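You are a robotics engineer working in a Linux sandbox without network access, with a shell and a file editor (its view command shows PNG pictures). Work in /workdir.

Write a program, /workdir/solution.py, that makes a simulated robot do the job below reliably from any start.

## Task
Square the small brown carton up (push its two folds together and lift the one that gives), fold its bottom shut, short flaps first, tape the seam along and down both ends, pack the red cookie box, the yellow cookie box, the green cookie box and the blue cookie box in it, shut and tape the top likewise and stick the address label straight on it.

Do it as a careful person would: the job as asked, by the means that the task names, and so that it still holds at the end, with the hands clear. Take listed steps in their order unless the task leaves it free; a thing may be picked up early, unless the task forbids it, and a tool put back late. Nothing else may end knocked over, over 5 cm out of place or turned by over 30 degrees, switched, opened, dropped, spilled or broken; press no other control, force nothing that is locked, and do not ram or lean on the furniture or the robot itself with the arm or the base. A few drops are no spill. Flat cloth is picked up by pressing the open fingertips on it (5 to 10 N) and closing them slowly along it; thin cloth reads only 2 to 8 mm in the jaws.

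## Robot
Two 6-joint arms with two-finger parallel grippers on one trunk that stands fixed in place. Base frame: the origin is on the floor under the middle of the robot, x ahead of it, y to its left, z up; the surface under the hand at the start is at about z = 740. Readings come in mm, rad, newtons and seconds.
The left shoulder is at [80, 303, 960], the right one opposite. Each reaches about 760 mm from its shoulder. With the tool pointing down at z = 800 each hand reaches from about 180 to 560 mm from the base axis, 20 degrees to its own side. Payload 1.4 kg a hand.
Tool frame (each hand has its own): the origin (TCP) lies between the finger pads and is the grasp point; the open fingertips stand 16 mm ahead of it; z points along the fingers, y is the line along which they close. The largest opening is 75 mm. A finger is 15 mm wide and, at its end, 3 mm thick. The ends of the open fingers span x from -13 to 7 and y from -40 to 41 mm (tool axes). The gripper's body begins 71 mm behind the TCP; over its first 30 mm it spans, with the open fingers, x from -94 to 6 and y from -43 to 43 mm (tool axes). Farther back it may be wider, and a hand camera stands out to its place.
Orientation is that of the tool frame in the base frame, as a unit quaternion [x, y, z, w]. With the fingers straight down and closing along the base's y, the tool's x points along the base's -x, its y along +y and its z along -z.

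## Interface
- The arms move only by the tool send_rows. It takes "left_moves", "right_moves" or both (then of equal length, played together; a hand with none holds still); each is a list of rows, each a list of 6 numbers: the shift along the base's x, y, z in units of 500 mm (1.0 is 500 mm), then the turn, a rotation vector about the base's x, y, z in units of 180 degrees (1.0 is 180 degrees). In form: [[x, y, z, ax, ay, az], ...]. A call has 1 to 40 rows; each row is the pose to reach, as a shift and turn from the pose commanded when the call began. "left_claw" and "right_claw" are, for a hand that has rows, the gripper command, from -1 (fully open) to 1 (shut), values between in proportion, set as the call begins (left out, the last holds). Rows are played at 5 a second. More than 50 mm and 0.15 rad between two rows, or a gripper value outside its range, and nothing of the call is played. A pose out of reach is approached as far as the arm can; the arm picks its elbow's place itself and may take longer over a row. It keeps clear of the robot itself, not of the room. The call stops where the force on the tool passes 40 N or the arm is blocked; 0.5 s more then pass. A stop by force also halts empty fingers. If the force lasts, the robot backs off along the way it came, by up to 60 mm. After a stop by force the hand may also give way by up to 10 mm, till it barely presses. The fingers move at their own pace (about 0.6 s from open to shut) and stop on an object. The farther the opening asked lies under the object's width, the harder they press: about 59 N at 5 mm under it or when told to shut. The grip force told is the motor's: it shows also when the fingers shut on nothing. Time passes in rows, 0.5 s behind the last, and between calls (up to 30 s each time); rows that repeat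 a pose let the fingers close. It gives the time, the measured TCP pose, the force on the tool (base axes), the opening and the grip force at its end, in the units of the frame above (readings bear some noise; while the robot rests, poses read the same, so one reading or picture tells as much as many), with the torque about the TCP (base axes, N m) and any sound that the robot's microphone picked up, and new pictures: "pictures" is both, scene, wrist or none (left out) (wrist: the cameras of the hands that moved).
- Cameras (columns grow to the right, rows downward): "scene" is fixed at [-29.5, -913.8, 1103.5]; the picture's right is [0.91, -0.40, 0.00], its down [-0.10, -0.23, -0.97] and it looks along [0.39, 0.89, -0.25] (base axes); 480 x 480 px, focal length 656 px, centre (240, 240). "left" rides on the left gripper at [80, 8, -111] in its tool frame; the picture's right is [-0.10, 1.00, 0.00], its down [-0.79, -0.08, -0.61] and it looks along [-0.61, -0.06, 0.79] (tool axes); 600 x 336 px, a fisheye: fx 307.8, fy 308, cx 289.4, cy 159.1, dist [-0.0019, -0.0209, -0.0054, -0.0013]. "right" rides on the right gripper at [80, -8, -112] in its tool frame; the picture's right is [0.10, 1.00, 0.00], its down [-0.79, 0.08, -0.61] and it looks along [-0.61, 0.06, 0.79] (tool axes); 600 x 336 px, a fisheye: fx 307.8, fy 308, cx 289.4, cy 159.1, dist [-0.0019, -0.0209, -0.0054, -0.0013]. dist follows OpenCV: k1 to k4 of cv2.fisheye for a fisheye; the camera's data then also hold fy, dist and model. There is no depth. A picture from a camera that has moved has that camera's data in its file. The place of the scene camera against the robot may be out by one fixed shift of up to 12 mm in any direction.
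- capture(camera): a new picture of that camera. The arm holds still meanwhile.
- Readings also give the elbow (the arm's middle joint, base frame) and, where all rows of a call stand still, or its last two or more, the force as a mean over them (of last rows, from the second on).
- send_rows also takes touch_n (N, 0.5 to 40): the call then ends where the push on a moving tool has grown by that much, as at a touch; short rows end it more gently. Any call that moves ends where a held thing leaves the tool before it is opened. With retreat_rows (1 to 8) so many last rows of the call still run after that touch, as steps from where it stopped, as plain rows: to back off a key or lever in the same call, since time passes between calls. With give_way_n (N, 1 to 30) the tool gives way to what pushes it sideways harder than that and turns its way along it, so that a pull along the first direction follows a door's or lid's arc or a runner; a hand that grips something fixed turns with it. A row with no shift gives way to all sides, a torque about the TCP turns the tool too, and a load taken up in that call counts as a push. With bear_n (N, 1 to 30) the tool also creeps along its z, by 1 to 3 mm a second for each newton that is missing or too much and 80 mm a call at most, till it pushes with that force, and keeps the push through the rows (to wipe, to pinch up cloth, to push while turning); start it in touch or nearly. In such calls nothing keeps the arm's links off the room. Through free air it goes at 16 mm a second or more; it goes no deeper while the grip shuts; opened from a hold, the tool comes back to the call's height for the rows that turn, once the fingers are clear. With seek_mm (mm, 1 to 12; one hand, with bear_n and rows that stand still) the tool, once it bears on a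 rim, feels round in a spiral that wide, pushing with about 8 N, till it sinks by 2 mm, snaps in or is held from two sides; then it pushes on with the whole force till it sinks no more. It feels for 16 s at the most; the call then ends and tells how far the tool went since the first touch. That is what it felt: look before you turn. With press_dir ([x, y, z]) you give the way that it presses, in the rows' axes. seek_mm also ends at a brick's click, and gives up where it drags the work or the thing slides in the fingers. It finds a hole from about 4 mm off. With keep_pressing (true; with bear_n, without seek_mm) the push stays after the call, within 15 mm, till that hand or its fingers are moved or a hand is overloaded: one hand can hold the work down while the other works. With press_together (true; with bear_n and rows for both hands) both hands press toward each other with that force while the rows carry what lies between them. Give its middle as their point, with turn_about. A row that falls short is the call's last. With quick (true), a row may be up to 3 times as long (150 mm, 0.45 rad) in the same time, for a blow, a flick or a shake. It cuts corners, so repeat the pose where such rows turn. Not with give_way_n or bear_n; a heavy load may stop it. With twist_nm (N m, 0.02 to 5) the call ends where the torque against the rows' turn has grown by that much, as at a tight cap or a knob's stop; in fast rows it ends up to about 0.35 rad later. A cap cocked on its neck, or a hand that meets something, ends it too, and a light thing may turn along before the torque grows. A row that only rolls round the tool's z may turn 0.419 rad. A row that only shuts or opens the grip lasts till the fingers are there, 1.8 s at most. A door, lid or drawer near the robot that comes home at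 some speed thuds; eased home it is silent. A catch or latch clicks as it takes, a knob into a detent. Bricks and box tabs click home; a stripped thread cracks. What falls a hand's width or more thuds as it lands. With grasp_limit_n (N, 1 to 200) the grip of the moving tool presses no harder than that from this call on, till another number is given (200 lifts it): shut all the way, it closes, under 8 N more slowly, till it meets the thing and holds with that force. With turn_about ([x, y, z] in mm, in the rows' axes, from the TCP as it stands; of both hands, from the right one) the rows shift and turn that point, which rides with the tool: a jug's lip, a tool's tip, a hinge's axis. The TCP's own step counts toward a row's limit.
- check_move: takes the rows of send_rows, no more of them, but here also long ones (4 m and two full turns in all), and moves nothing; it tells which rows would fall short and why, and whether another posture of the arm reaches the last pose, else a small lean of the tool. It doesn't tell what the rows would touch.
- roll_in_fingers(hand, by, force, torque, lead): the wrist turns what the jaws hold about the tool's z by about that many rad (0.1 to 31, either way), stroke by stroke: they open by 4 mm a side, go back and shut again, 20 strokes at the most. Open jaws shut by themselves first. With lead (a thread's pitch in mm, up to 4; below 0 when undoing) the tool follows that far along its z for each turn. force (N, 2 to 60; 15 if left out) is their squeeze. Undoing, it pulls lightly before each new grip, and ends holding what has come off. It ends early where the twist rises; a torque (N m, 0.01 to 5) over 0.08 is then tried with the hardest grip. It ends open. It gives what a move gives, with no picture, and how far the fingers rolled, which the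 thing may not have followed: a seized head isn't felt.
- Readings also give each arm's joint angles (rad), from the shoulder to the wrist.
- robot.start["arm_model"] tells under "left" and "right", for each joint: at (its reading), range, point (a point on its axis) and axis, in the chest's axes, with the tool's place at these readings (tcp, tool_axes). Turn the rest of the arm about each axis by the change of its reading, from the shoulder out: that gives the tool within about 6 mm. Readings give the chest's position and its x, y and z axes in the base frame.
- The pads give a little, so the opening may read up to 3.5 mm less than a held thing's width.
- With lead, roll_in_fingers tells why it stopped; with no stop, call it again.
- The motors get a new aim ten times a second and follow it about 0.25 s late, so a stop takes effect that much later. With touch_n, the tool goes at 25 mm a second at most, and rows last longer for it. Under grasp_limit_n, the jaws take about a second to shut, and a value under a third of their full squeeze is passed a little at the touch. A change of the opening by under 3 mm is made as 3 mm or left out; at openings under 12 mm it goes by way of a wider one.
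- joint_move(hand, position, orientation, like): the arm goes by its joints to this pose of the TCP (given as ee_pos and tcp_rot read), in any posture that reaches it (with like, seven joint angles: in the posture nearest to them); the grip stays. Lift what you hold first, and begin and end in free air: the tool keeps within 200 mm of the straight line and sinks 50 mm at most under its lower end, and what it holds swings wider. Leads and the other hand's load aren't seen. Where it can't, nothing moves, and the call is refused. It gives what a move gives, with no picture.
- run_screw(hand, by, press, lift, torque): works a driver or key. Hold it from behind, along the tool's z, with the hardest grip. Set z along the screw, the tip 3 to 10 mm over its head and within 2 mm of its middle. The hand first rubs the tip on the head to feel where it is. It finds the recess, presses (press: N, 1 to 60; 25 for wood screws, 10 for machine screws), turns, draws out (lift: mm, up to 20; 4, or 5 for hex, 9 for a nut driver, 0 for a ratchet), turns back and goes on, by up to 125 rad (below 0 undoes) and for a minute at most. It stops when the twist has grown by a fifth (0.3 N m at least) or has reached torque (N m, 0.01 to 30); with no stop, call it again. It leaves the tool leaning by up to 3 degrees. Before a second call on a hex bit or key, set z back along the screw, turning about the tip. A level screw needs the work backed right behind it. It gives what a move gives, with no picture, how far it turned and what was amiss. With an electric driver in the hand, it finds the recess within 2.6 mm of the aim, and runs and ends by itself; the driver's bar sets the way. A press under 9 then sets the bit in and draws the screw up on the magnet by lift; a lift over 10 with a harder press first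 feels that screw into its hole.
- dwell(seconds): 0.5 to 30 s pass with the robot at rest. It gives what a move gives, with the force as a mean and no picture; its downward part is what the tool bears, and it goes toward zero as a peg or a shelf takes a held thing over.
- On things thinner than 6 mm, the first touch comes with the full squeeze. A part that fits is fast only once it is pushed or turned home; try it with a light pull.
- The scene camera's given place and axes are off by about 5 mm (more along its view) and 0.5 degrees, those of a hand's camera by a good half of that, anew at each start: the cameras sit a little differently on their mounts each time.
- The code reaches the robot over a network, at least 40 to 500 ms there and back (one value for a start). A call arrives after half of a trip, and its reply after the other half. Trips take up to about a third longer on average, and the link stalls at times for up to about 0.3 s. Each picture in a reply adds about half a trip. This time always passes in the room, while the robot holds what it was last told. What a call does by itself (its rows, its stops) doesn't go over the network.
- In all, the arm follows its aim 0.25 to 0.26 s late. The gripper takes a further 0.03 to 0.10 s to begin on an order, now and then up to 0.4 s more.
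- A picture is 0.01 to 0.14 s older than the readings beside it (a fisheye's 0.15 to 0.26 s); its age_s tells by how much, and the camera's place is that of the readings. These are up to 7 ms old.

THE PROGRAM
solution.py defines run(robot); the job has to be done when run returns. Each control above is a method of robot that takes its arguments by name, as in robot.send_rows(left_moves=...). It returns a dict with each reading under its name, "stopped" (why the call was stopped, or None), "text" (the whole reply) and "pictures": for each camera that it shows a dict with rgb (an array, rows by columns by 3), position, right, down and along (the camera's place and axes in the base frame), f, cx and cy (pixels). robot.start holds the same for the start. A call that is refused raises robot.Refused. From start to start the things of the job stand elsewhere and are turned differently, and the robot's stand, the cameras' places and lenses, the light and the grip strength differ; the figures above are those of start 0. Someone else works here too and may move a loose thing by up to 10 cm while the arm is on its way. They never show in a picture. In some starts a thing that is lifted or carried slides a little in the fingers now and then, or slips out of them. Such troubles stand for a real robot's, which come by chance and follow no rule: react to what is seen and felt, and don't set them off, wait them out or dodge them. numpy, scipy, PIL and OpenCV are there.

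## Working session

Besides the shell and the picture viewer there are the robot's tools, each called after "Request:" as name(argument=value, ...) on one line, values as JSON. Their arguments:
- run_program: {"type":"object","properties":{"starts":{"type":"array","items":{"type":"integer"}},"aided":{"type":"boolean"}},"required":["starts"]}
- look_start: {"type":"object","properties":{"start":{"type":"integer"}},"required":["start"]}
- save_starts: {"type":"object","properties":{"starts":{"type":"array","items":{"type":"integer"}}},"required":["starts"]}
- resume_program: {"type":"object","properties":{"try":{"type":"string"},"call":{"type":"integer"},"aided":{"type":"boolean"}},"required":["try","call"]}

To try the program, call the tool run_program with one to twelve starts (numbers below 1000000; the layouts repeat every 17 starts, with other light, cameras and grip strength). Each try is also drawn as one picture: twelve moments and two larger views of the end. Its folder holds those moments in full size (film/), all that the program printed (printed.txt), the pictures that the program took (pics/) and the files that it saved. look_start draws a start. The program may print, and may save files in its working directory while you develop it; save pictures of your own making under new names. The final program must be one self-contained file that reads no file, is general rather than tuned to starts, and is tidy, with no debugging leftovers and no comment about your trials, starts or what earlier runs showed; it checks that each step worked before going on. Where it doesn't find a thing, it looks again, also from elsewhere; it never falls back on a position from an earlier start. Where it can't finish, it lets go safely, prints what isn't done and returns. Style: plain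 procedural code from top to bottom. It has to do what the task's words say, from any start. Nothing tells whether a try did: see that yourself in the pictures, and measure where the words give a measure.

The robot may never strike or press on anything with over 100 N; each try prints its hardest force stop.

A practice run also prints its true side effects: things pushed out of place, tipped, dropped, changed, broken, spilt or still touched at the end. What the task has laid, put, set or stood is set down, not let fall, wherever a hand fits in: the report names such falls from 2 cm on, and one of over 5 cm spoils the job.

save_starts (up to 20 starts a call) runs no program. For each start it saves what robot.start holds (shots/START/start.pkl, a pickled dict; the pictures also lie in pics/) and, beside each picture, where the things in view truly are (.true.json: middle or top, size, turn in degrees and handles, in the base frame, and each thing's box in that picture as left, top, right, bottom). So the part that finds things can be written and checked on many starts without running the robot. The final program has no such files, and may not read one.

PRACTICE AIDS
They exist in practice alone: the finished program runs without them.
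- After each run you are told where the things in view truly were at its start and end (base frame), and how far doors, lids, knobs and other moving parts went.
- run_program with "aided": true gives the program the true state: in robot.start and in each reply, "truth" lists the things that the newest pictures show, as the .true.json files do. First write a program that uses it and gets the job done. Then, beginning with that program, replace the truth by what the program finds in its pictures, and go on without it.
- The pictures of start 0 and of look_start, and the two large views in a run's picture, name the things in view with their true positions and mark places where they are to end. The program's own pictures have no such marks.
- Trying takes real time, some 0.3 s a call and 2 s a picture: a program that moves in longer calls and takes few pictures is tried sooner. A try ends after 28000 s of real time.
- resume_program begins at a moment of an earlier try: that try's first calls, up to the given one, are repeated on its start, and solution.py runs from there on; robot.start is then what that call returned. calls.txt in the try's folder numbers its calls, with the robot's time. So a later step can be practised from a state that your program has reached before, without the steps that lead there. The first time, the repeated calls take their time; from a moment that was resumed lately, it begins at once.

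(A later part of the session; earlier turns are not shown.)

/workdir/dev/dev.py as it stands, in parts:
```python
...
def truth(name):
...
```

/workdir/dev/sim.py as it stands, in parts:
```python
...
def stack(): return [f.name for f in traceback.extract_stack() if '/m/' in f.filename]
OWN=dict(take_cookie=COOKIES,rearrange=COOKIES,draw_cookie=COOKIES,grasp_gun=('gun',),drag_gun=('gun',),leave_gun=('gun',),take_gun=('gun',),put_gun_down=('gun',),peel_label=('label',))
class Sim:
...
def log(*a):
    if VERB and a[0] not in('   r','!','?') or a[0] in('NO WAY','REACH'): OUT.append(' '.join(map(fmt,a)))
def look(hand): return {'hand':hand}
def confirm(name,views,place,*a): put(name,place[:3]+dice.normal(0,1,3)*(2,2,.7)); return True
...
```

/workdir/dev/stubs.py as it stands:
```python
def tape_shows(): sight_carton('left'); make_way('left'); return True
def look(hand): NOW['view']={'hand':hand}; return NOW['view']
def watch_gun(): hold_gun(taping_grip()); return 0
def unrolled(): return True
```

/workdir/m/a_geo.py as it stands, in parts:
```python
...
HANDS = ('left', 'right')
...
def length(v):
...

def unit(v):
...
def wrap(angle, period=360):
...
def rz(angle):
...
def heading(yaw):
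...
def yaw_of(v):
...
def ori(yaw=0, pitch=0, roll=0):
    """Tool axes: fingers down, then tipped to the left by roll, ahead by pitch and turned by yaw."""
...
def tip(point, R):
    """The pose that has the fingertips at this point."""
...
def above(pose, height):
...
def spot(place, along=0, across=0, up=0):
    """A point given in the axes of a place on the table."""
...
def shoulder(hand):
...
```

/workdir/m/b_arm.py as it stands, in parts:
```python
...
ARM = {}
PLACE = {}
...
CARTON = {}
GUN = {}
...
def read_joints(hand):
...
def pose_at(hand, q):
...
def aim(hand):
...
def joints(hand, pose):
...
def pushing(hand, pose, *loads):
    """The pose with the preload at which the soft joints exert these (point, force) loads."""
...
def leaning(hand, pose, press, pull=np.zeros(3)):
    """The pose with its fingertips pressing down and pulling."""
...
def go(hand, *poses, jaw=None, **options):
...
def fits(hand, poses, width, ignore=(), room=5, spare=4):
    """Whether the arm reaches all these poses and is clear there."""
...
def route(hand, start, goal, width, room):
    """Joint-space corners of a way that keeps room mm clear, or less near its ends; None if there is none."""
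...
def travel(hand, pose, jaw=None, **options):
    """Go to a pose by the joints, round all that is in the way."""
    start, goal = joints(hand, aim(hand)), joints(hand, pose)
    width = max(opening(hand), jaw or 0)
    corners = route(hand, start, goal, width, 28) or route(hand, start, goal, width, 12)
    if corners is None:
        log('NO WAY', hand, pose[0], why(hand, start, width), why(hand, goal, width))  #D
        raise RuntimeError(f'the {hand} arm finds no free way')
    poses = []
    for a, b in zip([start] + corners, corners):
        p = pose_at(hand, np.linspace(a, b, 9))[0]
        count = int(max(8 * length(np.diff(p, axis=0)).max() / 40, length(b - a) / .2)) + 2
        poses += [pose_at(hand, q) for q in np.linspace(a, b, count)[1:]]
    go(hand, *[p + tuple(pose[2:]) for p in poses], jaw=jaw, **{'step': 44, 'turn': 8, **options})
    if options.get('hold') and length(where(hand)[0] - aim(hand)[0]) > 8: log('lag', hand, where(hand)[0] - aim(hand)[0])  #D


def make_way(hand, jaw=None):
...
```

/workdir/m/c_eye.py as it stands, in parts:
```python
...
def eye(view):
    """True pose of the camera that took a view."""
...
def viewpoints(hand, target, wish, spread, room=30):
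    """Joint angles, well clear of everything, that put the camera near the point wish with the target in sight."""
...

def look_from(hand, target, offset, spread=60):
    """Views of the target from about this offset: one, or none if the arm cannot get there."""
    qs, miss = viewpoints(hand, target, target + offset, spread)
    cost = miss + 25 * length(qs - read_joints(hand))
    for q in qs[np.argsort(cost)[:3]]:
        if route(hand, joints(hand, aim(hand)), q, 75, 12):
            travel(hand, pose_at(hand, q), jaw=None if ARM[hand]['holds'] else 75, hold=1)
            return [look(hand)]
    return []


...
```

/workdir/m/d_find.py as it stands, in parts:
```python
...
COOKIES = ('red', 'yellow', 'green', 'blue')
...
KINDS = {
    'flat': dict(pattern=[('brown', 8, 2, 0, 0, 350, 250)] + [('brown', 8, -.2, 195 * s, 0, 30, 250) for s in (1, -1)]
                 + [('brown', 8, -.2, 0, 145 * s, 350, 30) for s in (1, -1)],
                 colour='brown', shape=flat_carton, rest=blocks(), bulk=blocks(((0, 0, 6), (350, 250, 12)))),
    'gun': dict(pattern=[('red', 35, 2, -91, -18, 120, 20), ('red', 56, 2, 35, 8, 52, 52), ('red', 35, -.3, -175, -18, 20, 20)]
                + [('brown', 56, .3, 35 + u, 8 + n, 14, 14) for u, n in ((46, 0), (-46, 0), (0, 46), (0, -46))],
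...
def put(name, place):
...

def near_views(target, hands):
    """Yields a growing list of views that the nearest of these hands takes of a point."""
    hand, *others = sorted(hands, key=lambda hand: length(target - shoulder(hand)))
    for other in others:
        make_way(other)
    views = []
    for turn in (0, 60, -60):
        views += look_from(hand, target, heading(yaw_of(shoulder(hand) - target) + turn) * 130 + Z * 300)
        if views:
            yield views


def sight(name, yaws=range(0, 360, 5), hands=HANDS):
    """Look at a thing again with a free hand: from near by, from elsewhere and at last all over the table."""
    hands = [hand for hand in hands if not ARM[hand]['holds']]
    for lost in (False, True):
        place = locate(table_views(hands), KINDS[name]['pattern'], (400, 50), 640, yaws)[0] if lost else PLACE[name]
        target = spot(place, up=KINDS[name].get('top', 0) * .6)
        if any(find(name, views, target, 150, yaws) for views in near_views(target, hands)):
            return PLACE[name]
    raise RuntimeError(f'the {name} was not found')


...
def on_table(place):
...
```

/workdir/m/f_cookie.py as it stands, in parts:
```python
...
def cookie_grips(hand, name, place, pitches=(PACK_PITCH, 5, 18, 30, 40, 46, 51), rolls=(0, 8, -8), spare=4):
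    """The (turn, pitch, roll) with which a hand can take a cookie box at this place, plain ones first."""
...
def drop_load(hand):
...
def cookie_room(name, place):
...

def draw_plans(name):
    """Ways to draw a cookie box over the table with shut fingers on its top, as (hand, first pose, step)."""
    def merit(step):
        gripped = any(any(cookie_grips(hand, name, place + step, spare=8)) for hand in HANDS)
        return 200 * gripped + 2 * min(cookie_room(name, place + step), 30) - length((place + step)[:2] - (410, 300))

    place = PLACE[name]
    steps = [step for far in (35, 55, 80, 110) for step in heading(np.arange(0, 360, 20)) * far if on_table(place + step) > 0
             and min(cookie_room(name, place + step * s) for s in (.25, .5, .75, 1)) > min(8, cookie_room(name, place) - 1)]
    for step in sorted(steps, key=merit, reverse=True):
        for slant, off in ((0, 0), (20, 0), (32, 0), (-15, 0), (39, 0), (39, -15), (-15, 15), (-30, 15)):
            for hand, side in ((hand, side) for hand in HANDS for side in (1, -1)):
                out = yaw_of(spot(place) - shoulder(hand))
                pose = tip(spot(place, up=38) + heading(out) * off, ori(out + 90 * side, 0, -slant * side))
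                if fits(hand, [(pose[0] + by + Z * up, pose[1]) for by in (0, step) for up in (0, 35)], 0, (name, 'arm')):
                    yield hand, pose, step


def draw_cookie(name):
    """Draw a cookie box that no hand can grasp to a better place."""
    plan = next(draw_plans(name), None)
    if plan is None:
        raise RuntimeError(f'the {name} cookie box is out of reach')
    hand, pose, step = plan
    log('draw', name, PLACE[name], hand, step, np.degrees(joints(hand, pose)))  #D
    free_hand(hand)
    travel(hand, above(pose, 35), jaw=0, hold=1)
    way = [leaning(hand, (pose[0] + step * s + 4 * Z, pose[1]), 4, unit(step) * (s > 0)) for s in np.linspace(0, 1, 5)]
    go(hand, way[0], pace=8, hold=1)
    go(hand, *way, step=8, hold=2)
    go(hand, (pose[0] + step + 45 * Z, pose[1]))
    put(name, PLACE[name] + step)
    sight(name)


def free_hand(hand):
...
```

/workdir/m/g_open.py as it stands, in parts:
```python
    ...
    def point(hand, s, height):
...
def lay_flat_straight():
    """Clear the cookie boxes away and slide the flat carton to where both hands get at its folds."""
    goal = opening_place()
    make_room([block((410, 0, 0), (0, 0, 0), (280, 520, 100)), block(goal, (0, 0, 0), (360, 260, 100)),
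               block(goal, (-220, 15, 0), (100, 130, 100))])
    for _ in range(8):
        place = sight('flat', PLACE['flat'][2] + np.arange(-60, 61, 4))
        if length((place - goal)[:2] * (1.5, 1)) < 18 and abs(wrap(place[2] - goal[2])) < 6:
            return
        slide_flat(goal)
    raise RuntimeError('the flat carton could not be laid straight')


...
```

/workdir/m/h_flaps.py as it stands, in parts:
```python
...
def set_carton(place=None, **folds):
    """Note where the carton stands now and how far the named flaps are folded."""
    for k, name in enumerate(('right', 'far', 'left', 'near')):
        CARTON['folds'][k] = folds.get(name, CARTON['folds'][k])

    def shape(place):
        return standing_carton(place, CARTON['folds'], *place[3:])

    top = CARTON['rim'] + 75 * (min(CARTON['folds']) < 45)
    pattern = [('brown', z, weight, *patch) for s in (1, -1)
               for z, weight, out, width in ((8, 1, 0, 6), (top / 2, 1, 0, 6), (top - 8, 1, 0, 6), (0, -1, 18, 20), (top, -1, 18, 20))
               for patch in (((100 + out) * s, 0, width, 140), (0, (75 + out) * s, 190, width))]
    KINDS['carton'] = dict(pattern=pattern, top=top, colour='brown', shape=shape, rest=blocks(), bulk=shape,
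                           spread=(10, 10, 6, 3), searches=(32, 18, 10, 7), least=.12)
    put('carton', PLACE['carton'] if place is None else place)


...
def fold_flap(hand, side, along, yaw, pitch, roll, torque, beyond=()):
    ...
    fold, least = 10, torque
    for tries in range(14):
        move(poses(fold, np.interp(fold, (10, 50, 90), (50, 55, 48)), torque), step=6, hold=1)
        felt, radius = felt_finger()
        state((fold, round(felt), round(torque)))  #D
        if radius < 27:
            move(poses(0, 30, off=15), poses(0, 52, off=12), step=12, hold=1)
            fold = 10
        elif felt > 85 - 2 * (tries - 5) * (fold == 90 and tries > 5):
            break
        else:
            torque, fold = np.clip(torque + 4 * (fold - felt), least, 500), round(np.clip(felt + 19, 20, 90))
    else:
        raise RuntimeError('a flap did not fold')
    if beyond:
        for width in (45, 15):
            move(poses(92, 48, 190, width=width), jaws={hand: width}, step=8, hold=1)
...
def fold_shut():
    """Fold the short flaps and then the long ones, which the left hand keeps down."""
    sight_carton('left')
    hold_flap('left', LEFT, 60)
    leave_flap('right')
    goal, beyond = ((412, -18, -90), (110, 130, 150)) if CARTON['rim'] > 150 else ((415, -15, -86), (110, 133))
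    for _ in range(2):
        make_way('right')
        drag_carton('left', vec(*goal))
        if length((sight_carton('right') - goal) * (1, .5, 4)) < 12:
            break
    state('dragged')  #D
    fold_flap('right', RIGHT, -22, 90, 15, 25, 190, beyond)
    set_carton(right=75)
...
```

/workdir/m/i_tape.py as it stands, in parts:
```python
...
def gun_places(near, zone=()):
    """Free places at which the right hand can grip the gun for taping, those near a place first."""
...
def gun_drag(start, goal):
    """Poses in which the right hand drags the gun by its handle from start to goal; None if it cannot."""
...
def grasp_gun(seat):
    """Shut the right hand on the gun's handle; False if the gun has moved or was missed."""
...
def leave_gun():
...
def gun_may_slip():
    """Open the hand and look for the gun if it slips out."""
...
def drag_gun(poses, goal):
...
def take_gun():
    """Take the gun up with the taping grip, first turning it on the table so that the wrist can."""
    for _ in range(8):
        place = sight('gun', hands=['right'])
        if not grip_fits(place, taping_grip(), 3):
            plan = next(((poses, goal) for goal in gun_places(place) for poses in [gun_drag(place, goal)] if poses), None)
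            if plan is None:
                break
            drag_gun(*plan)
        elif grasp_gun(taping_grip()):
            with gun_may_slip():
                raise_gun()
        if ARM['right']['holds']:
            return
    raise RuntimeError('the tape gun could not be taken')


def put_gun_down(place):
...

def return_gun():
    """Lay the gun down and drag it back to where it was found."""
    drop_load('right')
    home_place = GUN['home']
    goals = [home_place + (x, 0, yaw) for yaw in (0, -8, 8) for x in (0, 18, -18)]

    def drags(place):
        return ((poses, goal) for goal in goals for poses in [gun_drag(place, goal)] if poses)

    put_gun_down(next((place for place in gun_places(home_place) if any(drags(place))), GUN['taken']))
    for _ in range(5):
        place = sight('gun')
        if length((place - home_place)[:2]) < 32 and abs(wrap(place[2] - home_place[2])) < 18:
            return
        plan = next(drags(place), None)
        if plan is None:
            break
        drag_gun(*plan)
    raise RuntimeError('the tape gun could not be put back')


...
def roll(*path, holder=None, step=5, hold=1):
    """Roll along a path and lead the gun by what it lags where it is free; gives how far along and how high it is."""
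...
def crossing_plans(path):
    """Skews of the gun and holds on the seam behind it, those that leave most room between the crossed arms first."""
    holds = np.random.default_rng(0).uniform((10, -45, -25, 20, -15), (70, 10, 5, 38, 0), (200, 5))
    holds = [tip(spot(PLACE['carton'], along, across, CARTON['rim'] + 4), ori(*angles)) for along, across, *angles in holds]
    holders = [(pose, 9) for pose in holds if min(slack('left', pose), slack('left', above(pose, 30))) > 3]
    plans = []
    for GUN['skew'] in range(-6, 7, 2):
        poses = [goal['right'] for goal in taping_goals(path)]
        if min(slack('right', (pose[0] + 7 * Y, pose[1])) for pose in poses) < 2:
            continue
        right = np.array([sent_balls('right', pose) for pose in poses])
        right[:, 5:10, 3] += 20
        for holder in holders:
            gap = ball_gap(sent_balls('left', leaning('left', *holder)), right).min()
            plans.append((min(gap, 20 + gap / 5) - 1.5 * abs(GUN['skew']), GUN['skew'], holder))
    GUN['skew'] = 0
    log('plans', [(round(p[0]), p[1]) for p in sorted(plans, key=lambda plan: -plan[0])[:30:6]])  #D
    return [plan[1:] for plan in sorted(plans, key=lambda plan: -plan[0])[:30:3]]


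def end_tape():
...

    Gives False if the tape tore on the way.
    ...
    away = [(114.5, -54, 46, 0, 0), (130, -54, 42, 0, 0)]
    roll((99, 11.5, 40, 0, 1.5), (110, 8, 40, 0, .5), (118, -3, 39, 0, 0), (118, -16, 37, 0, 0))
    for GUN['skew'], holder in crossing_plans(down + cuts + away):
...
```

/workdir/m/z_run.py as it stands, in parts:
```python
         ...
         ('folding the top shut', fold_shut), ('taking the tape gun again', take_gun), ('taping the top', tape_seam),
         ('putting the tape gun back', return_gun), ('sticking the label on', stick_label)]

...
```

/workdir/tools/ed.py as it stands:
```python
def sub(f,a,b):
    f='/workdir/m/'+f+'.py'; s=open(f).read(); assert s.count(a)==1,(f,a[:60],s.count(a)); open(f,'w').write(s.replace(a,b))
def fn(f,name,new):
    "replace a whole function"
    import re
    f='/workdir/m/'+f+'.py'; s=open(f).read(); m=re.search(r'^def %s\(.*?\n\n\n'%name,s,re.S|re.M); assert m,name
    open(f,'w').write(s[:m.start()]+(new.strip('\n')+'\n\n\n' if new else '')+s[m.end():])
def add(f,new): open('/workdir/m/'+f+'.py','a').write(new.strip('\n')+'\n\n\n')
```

```bash
cd /workdir && cat > /tmp/e.py <<'EOF'
exec(open('tools/ed.py').read())
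fn('c_eye','look_from','''def look_from(hand, target, offset, spread=60, earlier=()):
    """Views of the target from about this offset, crosswise to the earlier ones: one, or none if the arm cannot get there."""
    qs, miss = viewpoints(hand, target, target + offset, spread)
    alike = sum(np.abs(pose_at(hand, qs)[1][..., 1] @ eye(view)[1][:, 0]) for view in earlier)
    cost = miss + 25 * length(qs - read_joints(hand)) + 160 * alike
    for q in qs[np.argsort(cost)[:3]]:
        if route(hand, joints(hand, aim(hand)), q, 75, 12):
            travel(hand, pose_at(hand, q), jaw=None if ARM[hand]['holds'] else 75, hold=1)
            return [look(hand)]
    return []
''')
fn('d_find','near_views','''def near_views(target, hands, fewest):
    """Yields a growing list of views that the nearest of these hands takes of a point."""
    hand, *others = sorted(hands, key=lambda hand: length(target - shoulder(hand)))
    for other in others:
        make_way(other)
    views = []
    for turn in (0, 60, -60):
        views += look_from(hand, target, heading(yaw_of(shoulder(hand) - target) + turn) * 130 + Z * 300, earlier=views)
        if views and (len(views) >= fewest or turn < 0):
            yield views
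''')
sub('d_find',"for views in near_views(target, hands)):","for views in near_views(target, hands, KINDS[name].get('views', 1))):")
sub('h_flaps',"least=.12)","least=.12, views=2)")
sub('h_flaps',"elif felt > 85 - 2 * (tries - 5) * (fold == 90 and tries > 5):","elif fold == 90 and felt > 85 - 2 * max(tries - 5, 0):")
sub('h_flaps',"((412, -18, -90), (110, 130, 150)) if CARTON['rim'] > 150 else ((415, -15, -86), (110, 133))","((412, -23, -90), (110, 130, 150)) if CARTON['rim'] > 150 else ((413, -21, -86), (110, 133))")
sub('i_tape',"roll((99, 11.5, 40, 0, 1.5), (110, 8, 40, 0, .5), (118, -3, 39, 0, 0), (118, -16, 37, 0, 0))","roll((99, 11.5, 42, 0, 1.5), (110, 8, 43, 0, .5), (118, -3, 42, 0, 0), (118, -16, 39, 0, 0))")
sub('i_tape',"range(-6, 7, 2)","range(-6, 11, 2)")
fn('f_cookie','draw_plans','''def draw_plans(name, top, hands, room, merit):
    """Ways to draw a thing over the table with shut fingers on the point top, as (hand, first pose, step).

    room and merit judge a place; the best places come first.
    """
    place = PLACE[name]
    steps = [step for far in (35, 55, 80, 110) for step in heading(np.arange(0, 360, 20)) * far if on_table(place + step) > 0
             and min(room(place + step * s) for s in (.25, .5, .75, 1)) > min(8, room(place) - 1)]
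    for step in sorted(steps, key=lambda step: merit(place + step) + 2 * min(room(place + step), 30), reverse=True):
        for slant, off in ((0, 0), (20, 0), (32, 0), (-15, 0), (39, 0), (39, -15), (-15, 15), (-30, 15)):
            for hand, side in ((hand, side) for hand in hands for side in (1, -1)):
                out = yaw_of(top - shoulder(hand))
                pose = tip(top + heading(out) * off, ori(out + 90 * side, 0, -slant * side))
                if fits(hand, [(pose[0] + by + Z * up, pose[1]) for by in (0, step) for up in (0, 45)], 0, (name, 'arm')):
                    yield hand, pose, step


def draw(name, plans, press, pull):
    """Draw a thing that no hand can grasp to a better place."""
    plan = next(plans, None)
    if plan is None:
        raise RuntimeError(f'the {name} is out of reach')
    hand, pose, step = plan
    log('draw', name, PLACE[name], hand, step, np.degrees(joints(hand, pose)))  #D
    if name in COOKIES:
        free_hand(hand)
    travel(hand, above(pose, 35), jaw=0, hold=1)
    way = [leaning(hand, (pose[0] + step * s + 4 * Z, pose[1]), press, unit(step) * pull * (s > 0)) for s in np.linspace(0, 1, 5)]
    go(hand, way[0], pace=8, hold=1)
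    go(hand, *way, step=8, hold=2)
    go(hand, (pose[0] + step + 45 * Z, pose[1]))
    put(name, PLACE[name] + step)
    log('drawn', truth(name))  #D
''')
fn('f_cookie','draw_cookie','''def draw_cookie(name):
    def merit(place):
        return 200 * any(any(cookie_grips(hand, name, place, spare=8)) for hand in HANDS) - length(place[:2] - (410, 300))

    draw(name, draw_plans(name, spot(PLACE[name], up=38), HANDS, lambda place: cookie_room(name, place), merit), 4, 1)
    sight(name)
''')
fn('i_tape','drag_gun','''def drag_gun(plans):
    """Drag the gun by the first of these (poses, goal); where there is none, draw it nearer by its hub."""
    place, plan = PLACE['gun'], next((plan for plan in plans if plan[0]), None)
    if plan is None:
        return draw('gun', draw_plans('gun', spot(place, 14, -3, 56), ['right'], gun_room,
                                      lambda place: -length(place[:2] - (380, -300))), 8, 4)
    poses, goal = plan
    with gun_may_slip():
        if grasp_gun(((poses[0][0] - spot(place, up=29)) @ rz(place[2]), rz(-place[2]) @ poses[0][1])):
            go('right', *[pushing('right', above(pose, 2), (pose[0], 2 * Z)) for pose in poses], step=15, turn=5, hold=2)
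            put('gun', goal)
            leave_gun()
            log('dragged gun', goal, truth('gun'))  #D
''')
sub('i_tape','''            plan = next(((poses, goal) for goal in gun_places(place) for poses in [gun_drag(place, goal)] if poses), None)
            if plan is None:
                break
            drag_gun(*plan)
''','''            drag_gun((gun_drag(place, goal), goal) for goal in gun_places(place))
''')
sub('i_tape',"    for _ in range(8):\n        place = sight('gun', hands","    for _ in range(10):\n        place = sight('gun', hands")
fn('i_tape','return_gun','''def drags_home(place):
    goals = [GUN['home'] + (x, 0, yaw) for yaw in (0, -8, 8) for x in (0, 18, -18)]
    return ((gun_drag(place, goal), goal) for goal in goals)


def lay_gun_down():
    drop_load('right')
    put_gun_down(next((place for place in gun_places(GUN['home']) if any(poses for poses, _ in drags_home(place))), GUN['taken']))


def return_gun():
    """Drag the gun back to where it was found."""
    for _ in range(7):
        place = sight('gun')
        if length((place - GUN['home'])[:2]) < 32 and abs(wrap(place[2] - GUN['home'][2])) < 18:
            return make_way('right')
        drag_gun(drags_home(place))
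    raise RuntimeError('the tape gun could not be put back')
''')
sub('z_run',"('putting the tape gun back', return_gun), ('sticking the label on', stick_label)]","('laying the tape gun down', lay_gun_down), ('sticking the label on', stick_label), ('putting the tape gun back', return_gun)]")
EOF
python3 /tmp/e.py; sed -i "s/OWN=dict(take_cookie/OWN=dict(draw=COOKIES+('gun',),take_cookie/" dev/sim.py; timeout 570 python3 dev/sim.py "[0,1,3,4,5,6,7,8,9,10,11,12,13,14,15,16]" "[1,2]" 2>&1 | cut -c1-250
```

```text
multiprocessing.pool.RemoteTraceback: 
"""
Traceback (most recent call last):
  File "/workdir/dev/sim.py", line 74, in one
    for k,(_,f) in list(enumerate(STEPS))[1:int(os.environ.get('STOP',99))]: f()
                                                                             ~^^
  File "/workdir/dev/sim.py", line 67, in fold_shut
    _fold(); set_carton(PLACE['carton']+(-6,0,-3.5)+dice.normal(0,1,3)*(4,3,2))
    ~~~~~^^
  File "/workdir/m/h_flaps.py", line 137, in fold_shut
    sight_carton('left')
    ~~~~~~~~~~~~^^^^^^^^
  File "/workdir/m/h_flaps.py", line 25, in sight_carton
    return sight('carton', PLACE['carton'][2] + np.arange(-48, 49, 4), [hand])
  File "/workdir/m/d_find.py", line 149, in sight
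    if any(find(name, views, target, 150, yaws) for views in near_views(target, hands, KINDS[name].get('views', 1))):
       ~~~^^^^^^^^^^^^^^^^^^^^^^^^^^^^^^^^^^^^^^^^^^^^^^^^^^^^^^^^^^^^^^^^^^^^^^^^^^^^^^^^^^^^^^^^^^^^^^^^^^^^^^^^^^
  File "/workdir/m/d_find.py", line 149, in <genexpr>
    if any(find(name, views, target, 150, yaws) for views in near_views(target, hands, KINDS[name].get('views', 1))):
                                                             ~~~~~~~~~~^^^^^^^^^^^^^^^^^^^^^^^^^^^^^^^^^^^^^^^^^^^^
  File "/workdir/m/d_find.py", line 138, in near_views
    views += look_from(hand, target, heading(yaw_of(shoulder(hand) - target) + turn) * 130 + Z * 300, earlier=views)
             ~~~~~~~~~^^^^^^^^^^^^^^^^^^^^^^^^^^^^^^^^^^^^^^^^^^^^^^^^^^^^^^^^^^^^^^^^^^^^^^^^^^^^^^^^^^^^^^^^^^^^^^
  File "/workdir/m/c_eye.py", line 101, in look_from
    alike = sum(np.abs(pose_at(hand, qs)[1][..., 1] @ eye(view)[1][:, 0]) for view in earlier)
  File "/workdir/m/c_eye.py", line 101, in <genexpr>
    alike = sum(np.abs(pose_at(hand, qs)[1][..., 1] @ eye(view)[1][:, 0]) for view in earlier)
                                                      ~~~^^^^^^
  File "/workdir/m/c_eye.py", line 22, in eye
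    p, R = pose_at(view['hand'], view['q'])
                                 ~~~~^^^^^
KeyError: 'q'
"""

The above exception was the direct cause of the following exception:

Traceback (most recent call last):
  File "/workdir/dev/sim.py", line 81, in <module>
    for r in p.imap(one,[(s,k) for s in eval(sys.argv[1]) for k in eval(sys.argv[2])]): print(r if VERB else r[:330],flush=True)
             ~~~~~~^^^^^^^^^^^^^^^^^^^^^^^^^^^^^^^^^^^^^^^^^^^^^^^^^^^^^^^^^^^^^^^^^^^
KeyError: 'q'
```

```bash
cd /workdir && sed -i "s/def look(hand): return {'hand':hand}/def look(hand): return {'hand':hand,'q':read_joints(hand),'seat':(vec(80,0,-112),axes(vec(-.61,0,.79),Y))}/" dev/sim.py; timeout 570 python3 dev/sim.py "[0,1,3,4,5,6,7,8,9,10,11,12,13,14,15,16]" "[1,2]" 2>&1 | cut -c1-250
```

```text
multiprocessing.pool.RemoteTraceback: 
"""
Traceback (most recent call last):
  File "/workdir/dev/sim.py", line 74, in one
    for k,(_,f) in list(enumerate(STEPS))[1:int(os.environ.get('STOP',99))]: f()
                                                                             ~^^
  File "/workdir/dev/sim.py", line 67, in fold_shut
    _fold(); set_carton(PLACE['carton']+(-6,0,-3.5)+dice.normal(0,1,3)*(4,3,2))
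    ~~~~~^^
  File "/workdir/m/h_flaps.py", line 137, in fold_shut
    sight_carton('left')
    ~~~~~~~~~~~~^^^^^^^^
  File "/workdir/m/h_flaps.py", line 25, in sight_carton
    return sight('carton', PLACE['carton'][2] + np.arange(-48, 49, 4), [hand])
  File "/workdir/m/d_find.py", line 149, in sight
    if any(find(name, views, target, 150, yaws) for views in near_views(target, hands, KINDS[name].get('views', 1))):
       ~~~^^^^^^^^^^^^^^^^^^^^^^^^^^^^^^^^^^^^^^^^^^^^^^^^^^^^^^^^^^^^^^^^^^^^^^^^^^^^^^^^^^^^^^^^^^^^^^^^^^^^^^^^^^
  File "/workdir/m/d_find.py", line 149, in <genexpr>
    if any(find(name, views, target, 150, yaws) for views in near_views(target, hands, KINDS[name].get('views', 1))):
                                                             ~~~~~~~~~~^^^^^^^^^^^^^^^^^^^^^^^^^^^^^^^^^^^^^^^^^^^^
  File "/workdir/m/d_find.py", line 138, in near_views
    views += look_from(hand, target, heading(yaw_of(shoulder(hand) - target) + turn) * 130 + Z * 300, earlier=views)
             ~~~~~~~~~^^^^^^^^^^^^^^^^^^^^^^^^^^^^^^^^^^^^^^^^^^^^^^^^^^^^^^^^^^^^^^^^^^^^^^^^^^^^^^^^^^^^^^^^^^^^^^
  File "/workdir/m/c_eye.py", line 101, in look_from
    alike = sum(np.abs(pose_at(hand, qs)[1][..., 1] @ eye(view)[1][:, 0]) for view in earlier)
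  File "/workdir/m/c_eye.py", line 101, in <genexpr>
    alike = sum(np.abs(pose_at(hand, qs)[1][..., 1] @ eye(view)[1][:, 0]) for view in earlier)
                                                      ~~~^^^^^^
  File "/workdir/m/c_eye.py", line 22, in eye
    p, R = pose_at(view['hand'], view['q'])
                                 ~~~~^^^^^
KeyError: 'q'
"""

The above exception was the direct cause of the following exception:

Traceback (most recent call last):
  File "/workdir/dev/sim.py", line 81, in <module>
    for r in p.imap(one,[(s,k) for s in eval(sys.argv[1]) for k in eval(sys.argv[2])]): print(r if VERB else r[:330],flush=True)
             ~~~~~~^^^^^^^^^^^^^^^^^^^^^^^^^^^^^^^^^^^^^^^^^^^^^^^^^^^^^^^^^^^^^^^^^^^
KeyError: 'q'
```

```bash
cd /workdir && cat dev/stubs.py; sed -i "s/{'hand':hand}/{'hand':hand,'q':read_joints(hand),'seat':(vec(80,0,-112),axes(vec(-.61,0,.79),Y))}/" dev/stubs.py;  timeout 560 python3 dev/sim.py "[0,1,3,4,5,6,7,8,9,10,11,12,13,14,15,16]" "[1,2]" 2>&1 | cut -c1-250 | tail -34
```

```text
def tape_shows(): sight_carton('left'); make_way('left'); return True
def look(hand): NOW['view']={'hand':hand}; return NOW['view']
def watch_gun(): hold_gun(taping_grip()); return 0
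def unrolled(): return True
0.1 ok n366 21s | 
0.2 ok n356 19s | peel_label* r wall=-2; peel_label r wall=-6; peel_label r wall=0
1.1 ok n361 20s | 
1.2 ok n373 19s | turn_over r gun=1
3.1 ok n365 19s | turn_over* r gun=0; turn_over r gun=0
3.2 ok n365 20s | 
4.1 ok n389 19s | turn_over* r gun=0; turn_over r gun=1
4.2 ok n382 17s | turn_over* r gun=0; turn_over r gun=0
5.1 ok n381 18s | roll r J4=-1; roll r J4=0; roll_tape l J4=-2; turn_over* r gun=0; turn_over r gun=0
5.2 ok n356 18s | 
6.1 ok n366 19s | 
6.2 ok n365 18s | 
7.1 ok n373 19s | leave_flap r J6=0
7.2 ok n366 17s | hold_flap* r J4=-2; hold_flap* r J4=-1
8.1 ok n385 21s | turn_over r gun=-4; turn_over r gun=-6
8.2 ok n387 18s | 
9.1 ok n372 20s | 
9.2 ok n373 17s | 
10.1 ok n356 17s | 
10.2 ok n356 16s | 
11.1 ok n381 20s | 
11.2 ok n374 19s | 
12.1 ok n351 18s | turn_over* r gun=0; turn_over r gun=0
12.2 ok n364 20s | turn_over* r gun=0; turn_over r gun=0
13.1 ok n365 19s | 
13.2 ok n366 20s | 
14.1 ok n373 16s | peel_label* r wall=-2; peel_label r wall=-1
14.2 ok n373 21s | 
15.1 ok n371 17s | turn_over* r gun=0; turn_over r gun=0
15.2 FAIL 12 the left arm finds no free way ['roll_tape', 'end_tape'] n340 19s | turn_over* r gun=0; turn_over r gun=0; NO WAY left [356.3 253.7 1165. ] {'arm': -4, 'carton': 35} {'arm': 10, 'table': 110}
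16.1 ok n374 21s | turn_over r gun=-1; turn_over r gun=-3
16.2 ok n380 18s | raise_gun r label=1; turn_over* r gun=0; turn_over r gun=0
```

```bash
cd /workdir && cat > /tmp/e.py <<'EOF'
exec(open('tools/ed.py').read())
sub('b_arm',"corners = route(hand, start, goal, width, 28) or route(hand, start, goal, width, 12)","corners = next(filter(None, (route(hand, start, goal, width, room) for room in (28, 12, 3))), None)")
EOF
python3 /tmp/e.py; timeout 560 python3 dev/sim.py "[15]" "[2]" 2>&1 | cut -c1-250 | tail; rm -f dev/p.py; python3 tools/mk.py try=135_start38 call=524 first=14; (timeout 3000 python3 dev/sim.py "[0,1,3,4,5,6,7,8,9,10,11,12,13,14,15,16]" "[3,4,5,6]" > /tmp/sim1.txt 2>&1 &)
```

```text
15.2 ok n385 20s | turn_over* r gun=0; turn_over r gun=0
resume 135_start38 call 524
```

Request:
resume_program(try="135_start38", call=524, aided=true)

```text
start 38: the program ran to its end; ended at 1303 s after 60 calls; force stops 0; side effects: none; picture: runs/136_start38/film.png
truly, at the start (base frame, mm): small brown carton middle [456.0, 30.0, 741.0], turned -101.0 degrees; red cookie box middle [437.0, 376.0, 759.0], turned -102.0 degrees; small brown carton inside top [412.0, 39.0, 818.0], turned -101.0 degrees; yellow cookie box middle [543.0, 223.0, 759.0], turned 1.0 degrees; green cookie box middle [688.0, 219.0, 759.0], turned 95.0 degrees; blue cookie box middle [632.0, -95.0, 759.0], turned -161.0 degrees; address label middle [447.0, -472.0, 815.0], turned -91.0 degrees; small brown carton back bottom flap middle [340.0, -100.0, 750.0], turned to 0.0 degrees (shut 90.0, open 0.0); small brown carton right bottom flap middle [339.0, -125.0, 744.0], turned to -0.0 degrees (shut 90.0, open 0.0); small brown carton back wall middle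 [427.0, -117.0, 750.0], turned to 178.0 degrees (shut 90.0, open 0.0); small brown carton front bottom flap middle [370.0, 47.0, 741.0], turned to 0.0 degrees (shut 90.0, open 0.0); small brown carton left bottom flap middle [378.0, 71.0, 748.0], turned to 0.0 degrees (shut 90.0, open 0.0); small brown carton back top flap middle [513.0, -134.0, 750.0], turned to 0.0 degrees (shut 90.0, open 0.0); small brown carton left wall middle [461.0, 55.0, 748.0], turned to 2.0 degrees (shut 90.0, open 0.0); red tape gun middle [425.0, -311.0, 769.0], turned 6.0 degrees; small brown carton front top flap middle [542.0, 13.0, 741.0], turned to 0.0 degrees (shut 90.0, open 0.0)
truly, at the end (base frame, mm): small brown carton middle [480.0, -17.0, 791.0], turned -88.0 degrees; address label middle [375.0, -21.0, 843.0], turned 2.0 degrees; small brown carton right top flap middle [406.0, -83.0, 838.0], turned to 90.0 degrees (shut 90.0, open 0.0); small brown carton left top flap middle [402.0, 44.0, 838.0], turned to 90.0 degrees (shut 90.0, open 0.0); small brown carton back top flap middle [365.0, -22.0, 841.0], turned to 90.3 degrees (shut 90.0, open 0.0); small brown carton right wall middle [407.0, -121.0, 791.0], turned to 89.4 degrees (shut 90.0, open 0.0); small brown carton left wall middle [400.0, 82.0, 791.0], turned to 89.4 degrees (shut 90.0, open 0.0); small brown carton front top flap middle [442.0, -18.0, 841.0], turned to 90.1 degrees (shut 90.0, open 0.0); red tape gun middle [420.0, -308.0, 769.0], turned 0.0 degrees
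truly, parts that move: small brown carton back bottom flap turns from 90 (shut) to 0 (open) degrees: 0 at the start, -7.5 to 90.3 on the way, 90 at the end; small brown carton right bottom flap turns from 90 (shut) to 0 (open) degrees: -0 at the start, -0 to 150.7 on the way, 89.7 at the end; small brown carton back wall turns from 90 (shut) to 0 (open) degrees: 178 at the start, 45 to 178 on the way, 90.6 at the end; small brown carton front bottom flap turns from 90 (shut) to 0 (open) degrees: 0 at the start, 0 to 90.3 on the way, 90 at the end; small brown carton left bottom flap turns from 90 (shut) to 0 (open) degrees: 0 at the start, 0 to 152.4 on the way, 89.7 at the end; small brown carton back top flap turns from 90 (shut) to 0 (open) degrees: 0 at the start, -0.7 to 90.3 on the way, 90.3 at the end; small brown carton left wall turns from 90 (shut) to 0 (open) degrees: 2 at the start, 2 to 135 on the way, 89.4 at the end; small brown carton front top flap turns from 90 (shut) to 0 (open) degrees: 0 at the start, -6.2 to 90.2 on the way, 90.1 at the end
OK to 16 # 584
```

```bash
cd /workdir; cut -c1-200 runs/136_start38/log.txt; grep -c ok /tmp/sim1.txt; grep -E 'FAIL|=-[0-9]' /tmp/sim1.txt | cut -c1-260
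```

```text
#524 == 14 sticking the label on t 1151 cpu 2
#527 label [446. -473.9 -1.4] 0.46 miss [-1. -1.9 -0.4]
#530 label [447.9 -470.9 -1.1] 0.49 miss [0.9 1.1 -0.1]
#535 peeled [428. -465. 911.] y-91.0 t53
#539 carton [404.5 -21.8 -88. 0.5] 1.00 miss [0. -2.3 -0. ]
#544 hangs [-0.2 0.5 1. 11.1] 0.71 [369. 49. 918.] y2.0 t52 (array([404.5, -19.5, 791. ]), np.float64(-88.02506598911803))
#548 laid [375. -21. 843.] y2.0 t1 (array([404. , -19.5, 791. ]), np.float64(-87.74320607354893))
#555 carton [403.4 -21. -88.4 0.5] 0.99 miss [-0.1 -1.5 -0.4]
#555 pressed [2.5 0.5 -0.8] 0.78 [375. -21. 843.] y2.0 t0 (array([403.5, -19.5, 791. ]), np.float64(-88.02506598911803))
#556 == 15 putting the tape gun back t 1238 cpu 4
#559 gun [629.3 -308.3 93.1] 0.96 miss [-1.7 -1.3 0.1]
#559 draw gun [629.3 -308.3 93.1] right [-75.2 27.4 0. ] [5.1 56.3 63. 39.8 89.8 -87.9]
#563 drawn [577. -292. 769.] y79.0 t0
#566 gun [575.1 -291.2 80.3] 0.98 miss [-1.9 0.8 1.3]
#566 draw gun [575.1 -291.2 80.3] right [-9.6 54.2 0. ] [7.5 44.5 85. 29.6 89.9 -87.4]
#570 drawn [579. -238. 769.] y76.0 t0
#573 gun [577.1 -236.9 76.2] 0.92 miss [-1.9 1.1 0.2]
#575 gun [577.2 -238.6 75.6] 0.94 miss [-1.8 -0.6 -0.4]
#580 dragged gun [423. -311. -0.7] [420. -308. 769.] y0.0 t0
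#583 gun [419.9 -305.5 0.9] 1.00 miss [-0.1 2.5 0.9]
58
0.3 FAIL 15 the tape gun could not be put back [] n409 28s | 
0.4 ok n365 17s | peel_label r trunk=-1
0.5 ok n366 19s | peel_label* r wall=-10; peel_label r wall=-9; peel_label r wall=-2
3.5 ok n367 19s | leave_flap r J6=-5; look_from* r J6=-3
3.6 ok n366 22s | roll r J4=-1; roll r J4=0
4.5 FAIL 1 the green is out of reach ['make_room', 'rearrange'] n9 1s | 
4.6 ok n382 21s | peel_label* r wall=-1; peel_label r wall=-3; peel_label r wall=1
5.6 ok n372 18s | turn_over* r gun=0; turn_over r gun=0; turn_over l J4=-1
6.3 ok n357 20s | turn_over r gun=0; leave_flap r J6=-1; look_from* r J6=0
6.4 FAIL 15 the tape gun could not be put back [] n405 26s | turn_over r label=-10,gun=-2; turn_over r label=-11,gun=-3; make_way* r label=1
8.5 ok n377 20s | roll r J4=-1; roll r J4=-2
9.5 FAIL 1 the green is out of reach ['make_room', 'rearrange'] n0 1s | 
9.6 FAIL 15 the tape gun could not be put back [] n404 21s | 
10.6 ok n375 20s | roll_tape l J4=-1
11.5 ok n374 20s | peel_label r J3=-2
11.6 ok n375 25s | leave_flap r J6=-4; look_from* r J6=-3
13.3 FAIL 15 the tape gun could not be put back [] n403 24s | 
13.4 ok n366 22s | peel_label* r wall=-31; peel_label r wall=-31; peel_label r wall=-25; lay_label* r wall=-19
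15.3 ok n380 20s | roll r J4=0; roll r J4=-2; roll r J4=-3; turn_over* r gun=0; turn_over r gun=0
16.3 ok n380 20s | raise_gun r label=-2; roll r J4=-1; roll r J4=-3; roll r J4=-4; turn_over* r gun=0; turn_over r gun=0
16.6 ok n374 21s | turn_over r gun=-4; turn_over r gun=-6
```

```bash
cd /workdir; wc -l m/*.py; ls
```

```text
  203 m/a_geo.py
  264 m/b_arm.py
  223 m/c_eye.py
  201 m/d_find.py
   57 m/e_pose.py
  164 m/f_cookie.py
  161 m/g_open.py
  176 m/h_flaps.py
  346 m/i_tape.py
   89 m/j_pack.py
   96 m/k_label.py
   32 m/z_run.py
 2012 total
dev
m
pics
runs
shots
solution.py
src
start0
tools
view
```

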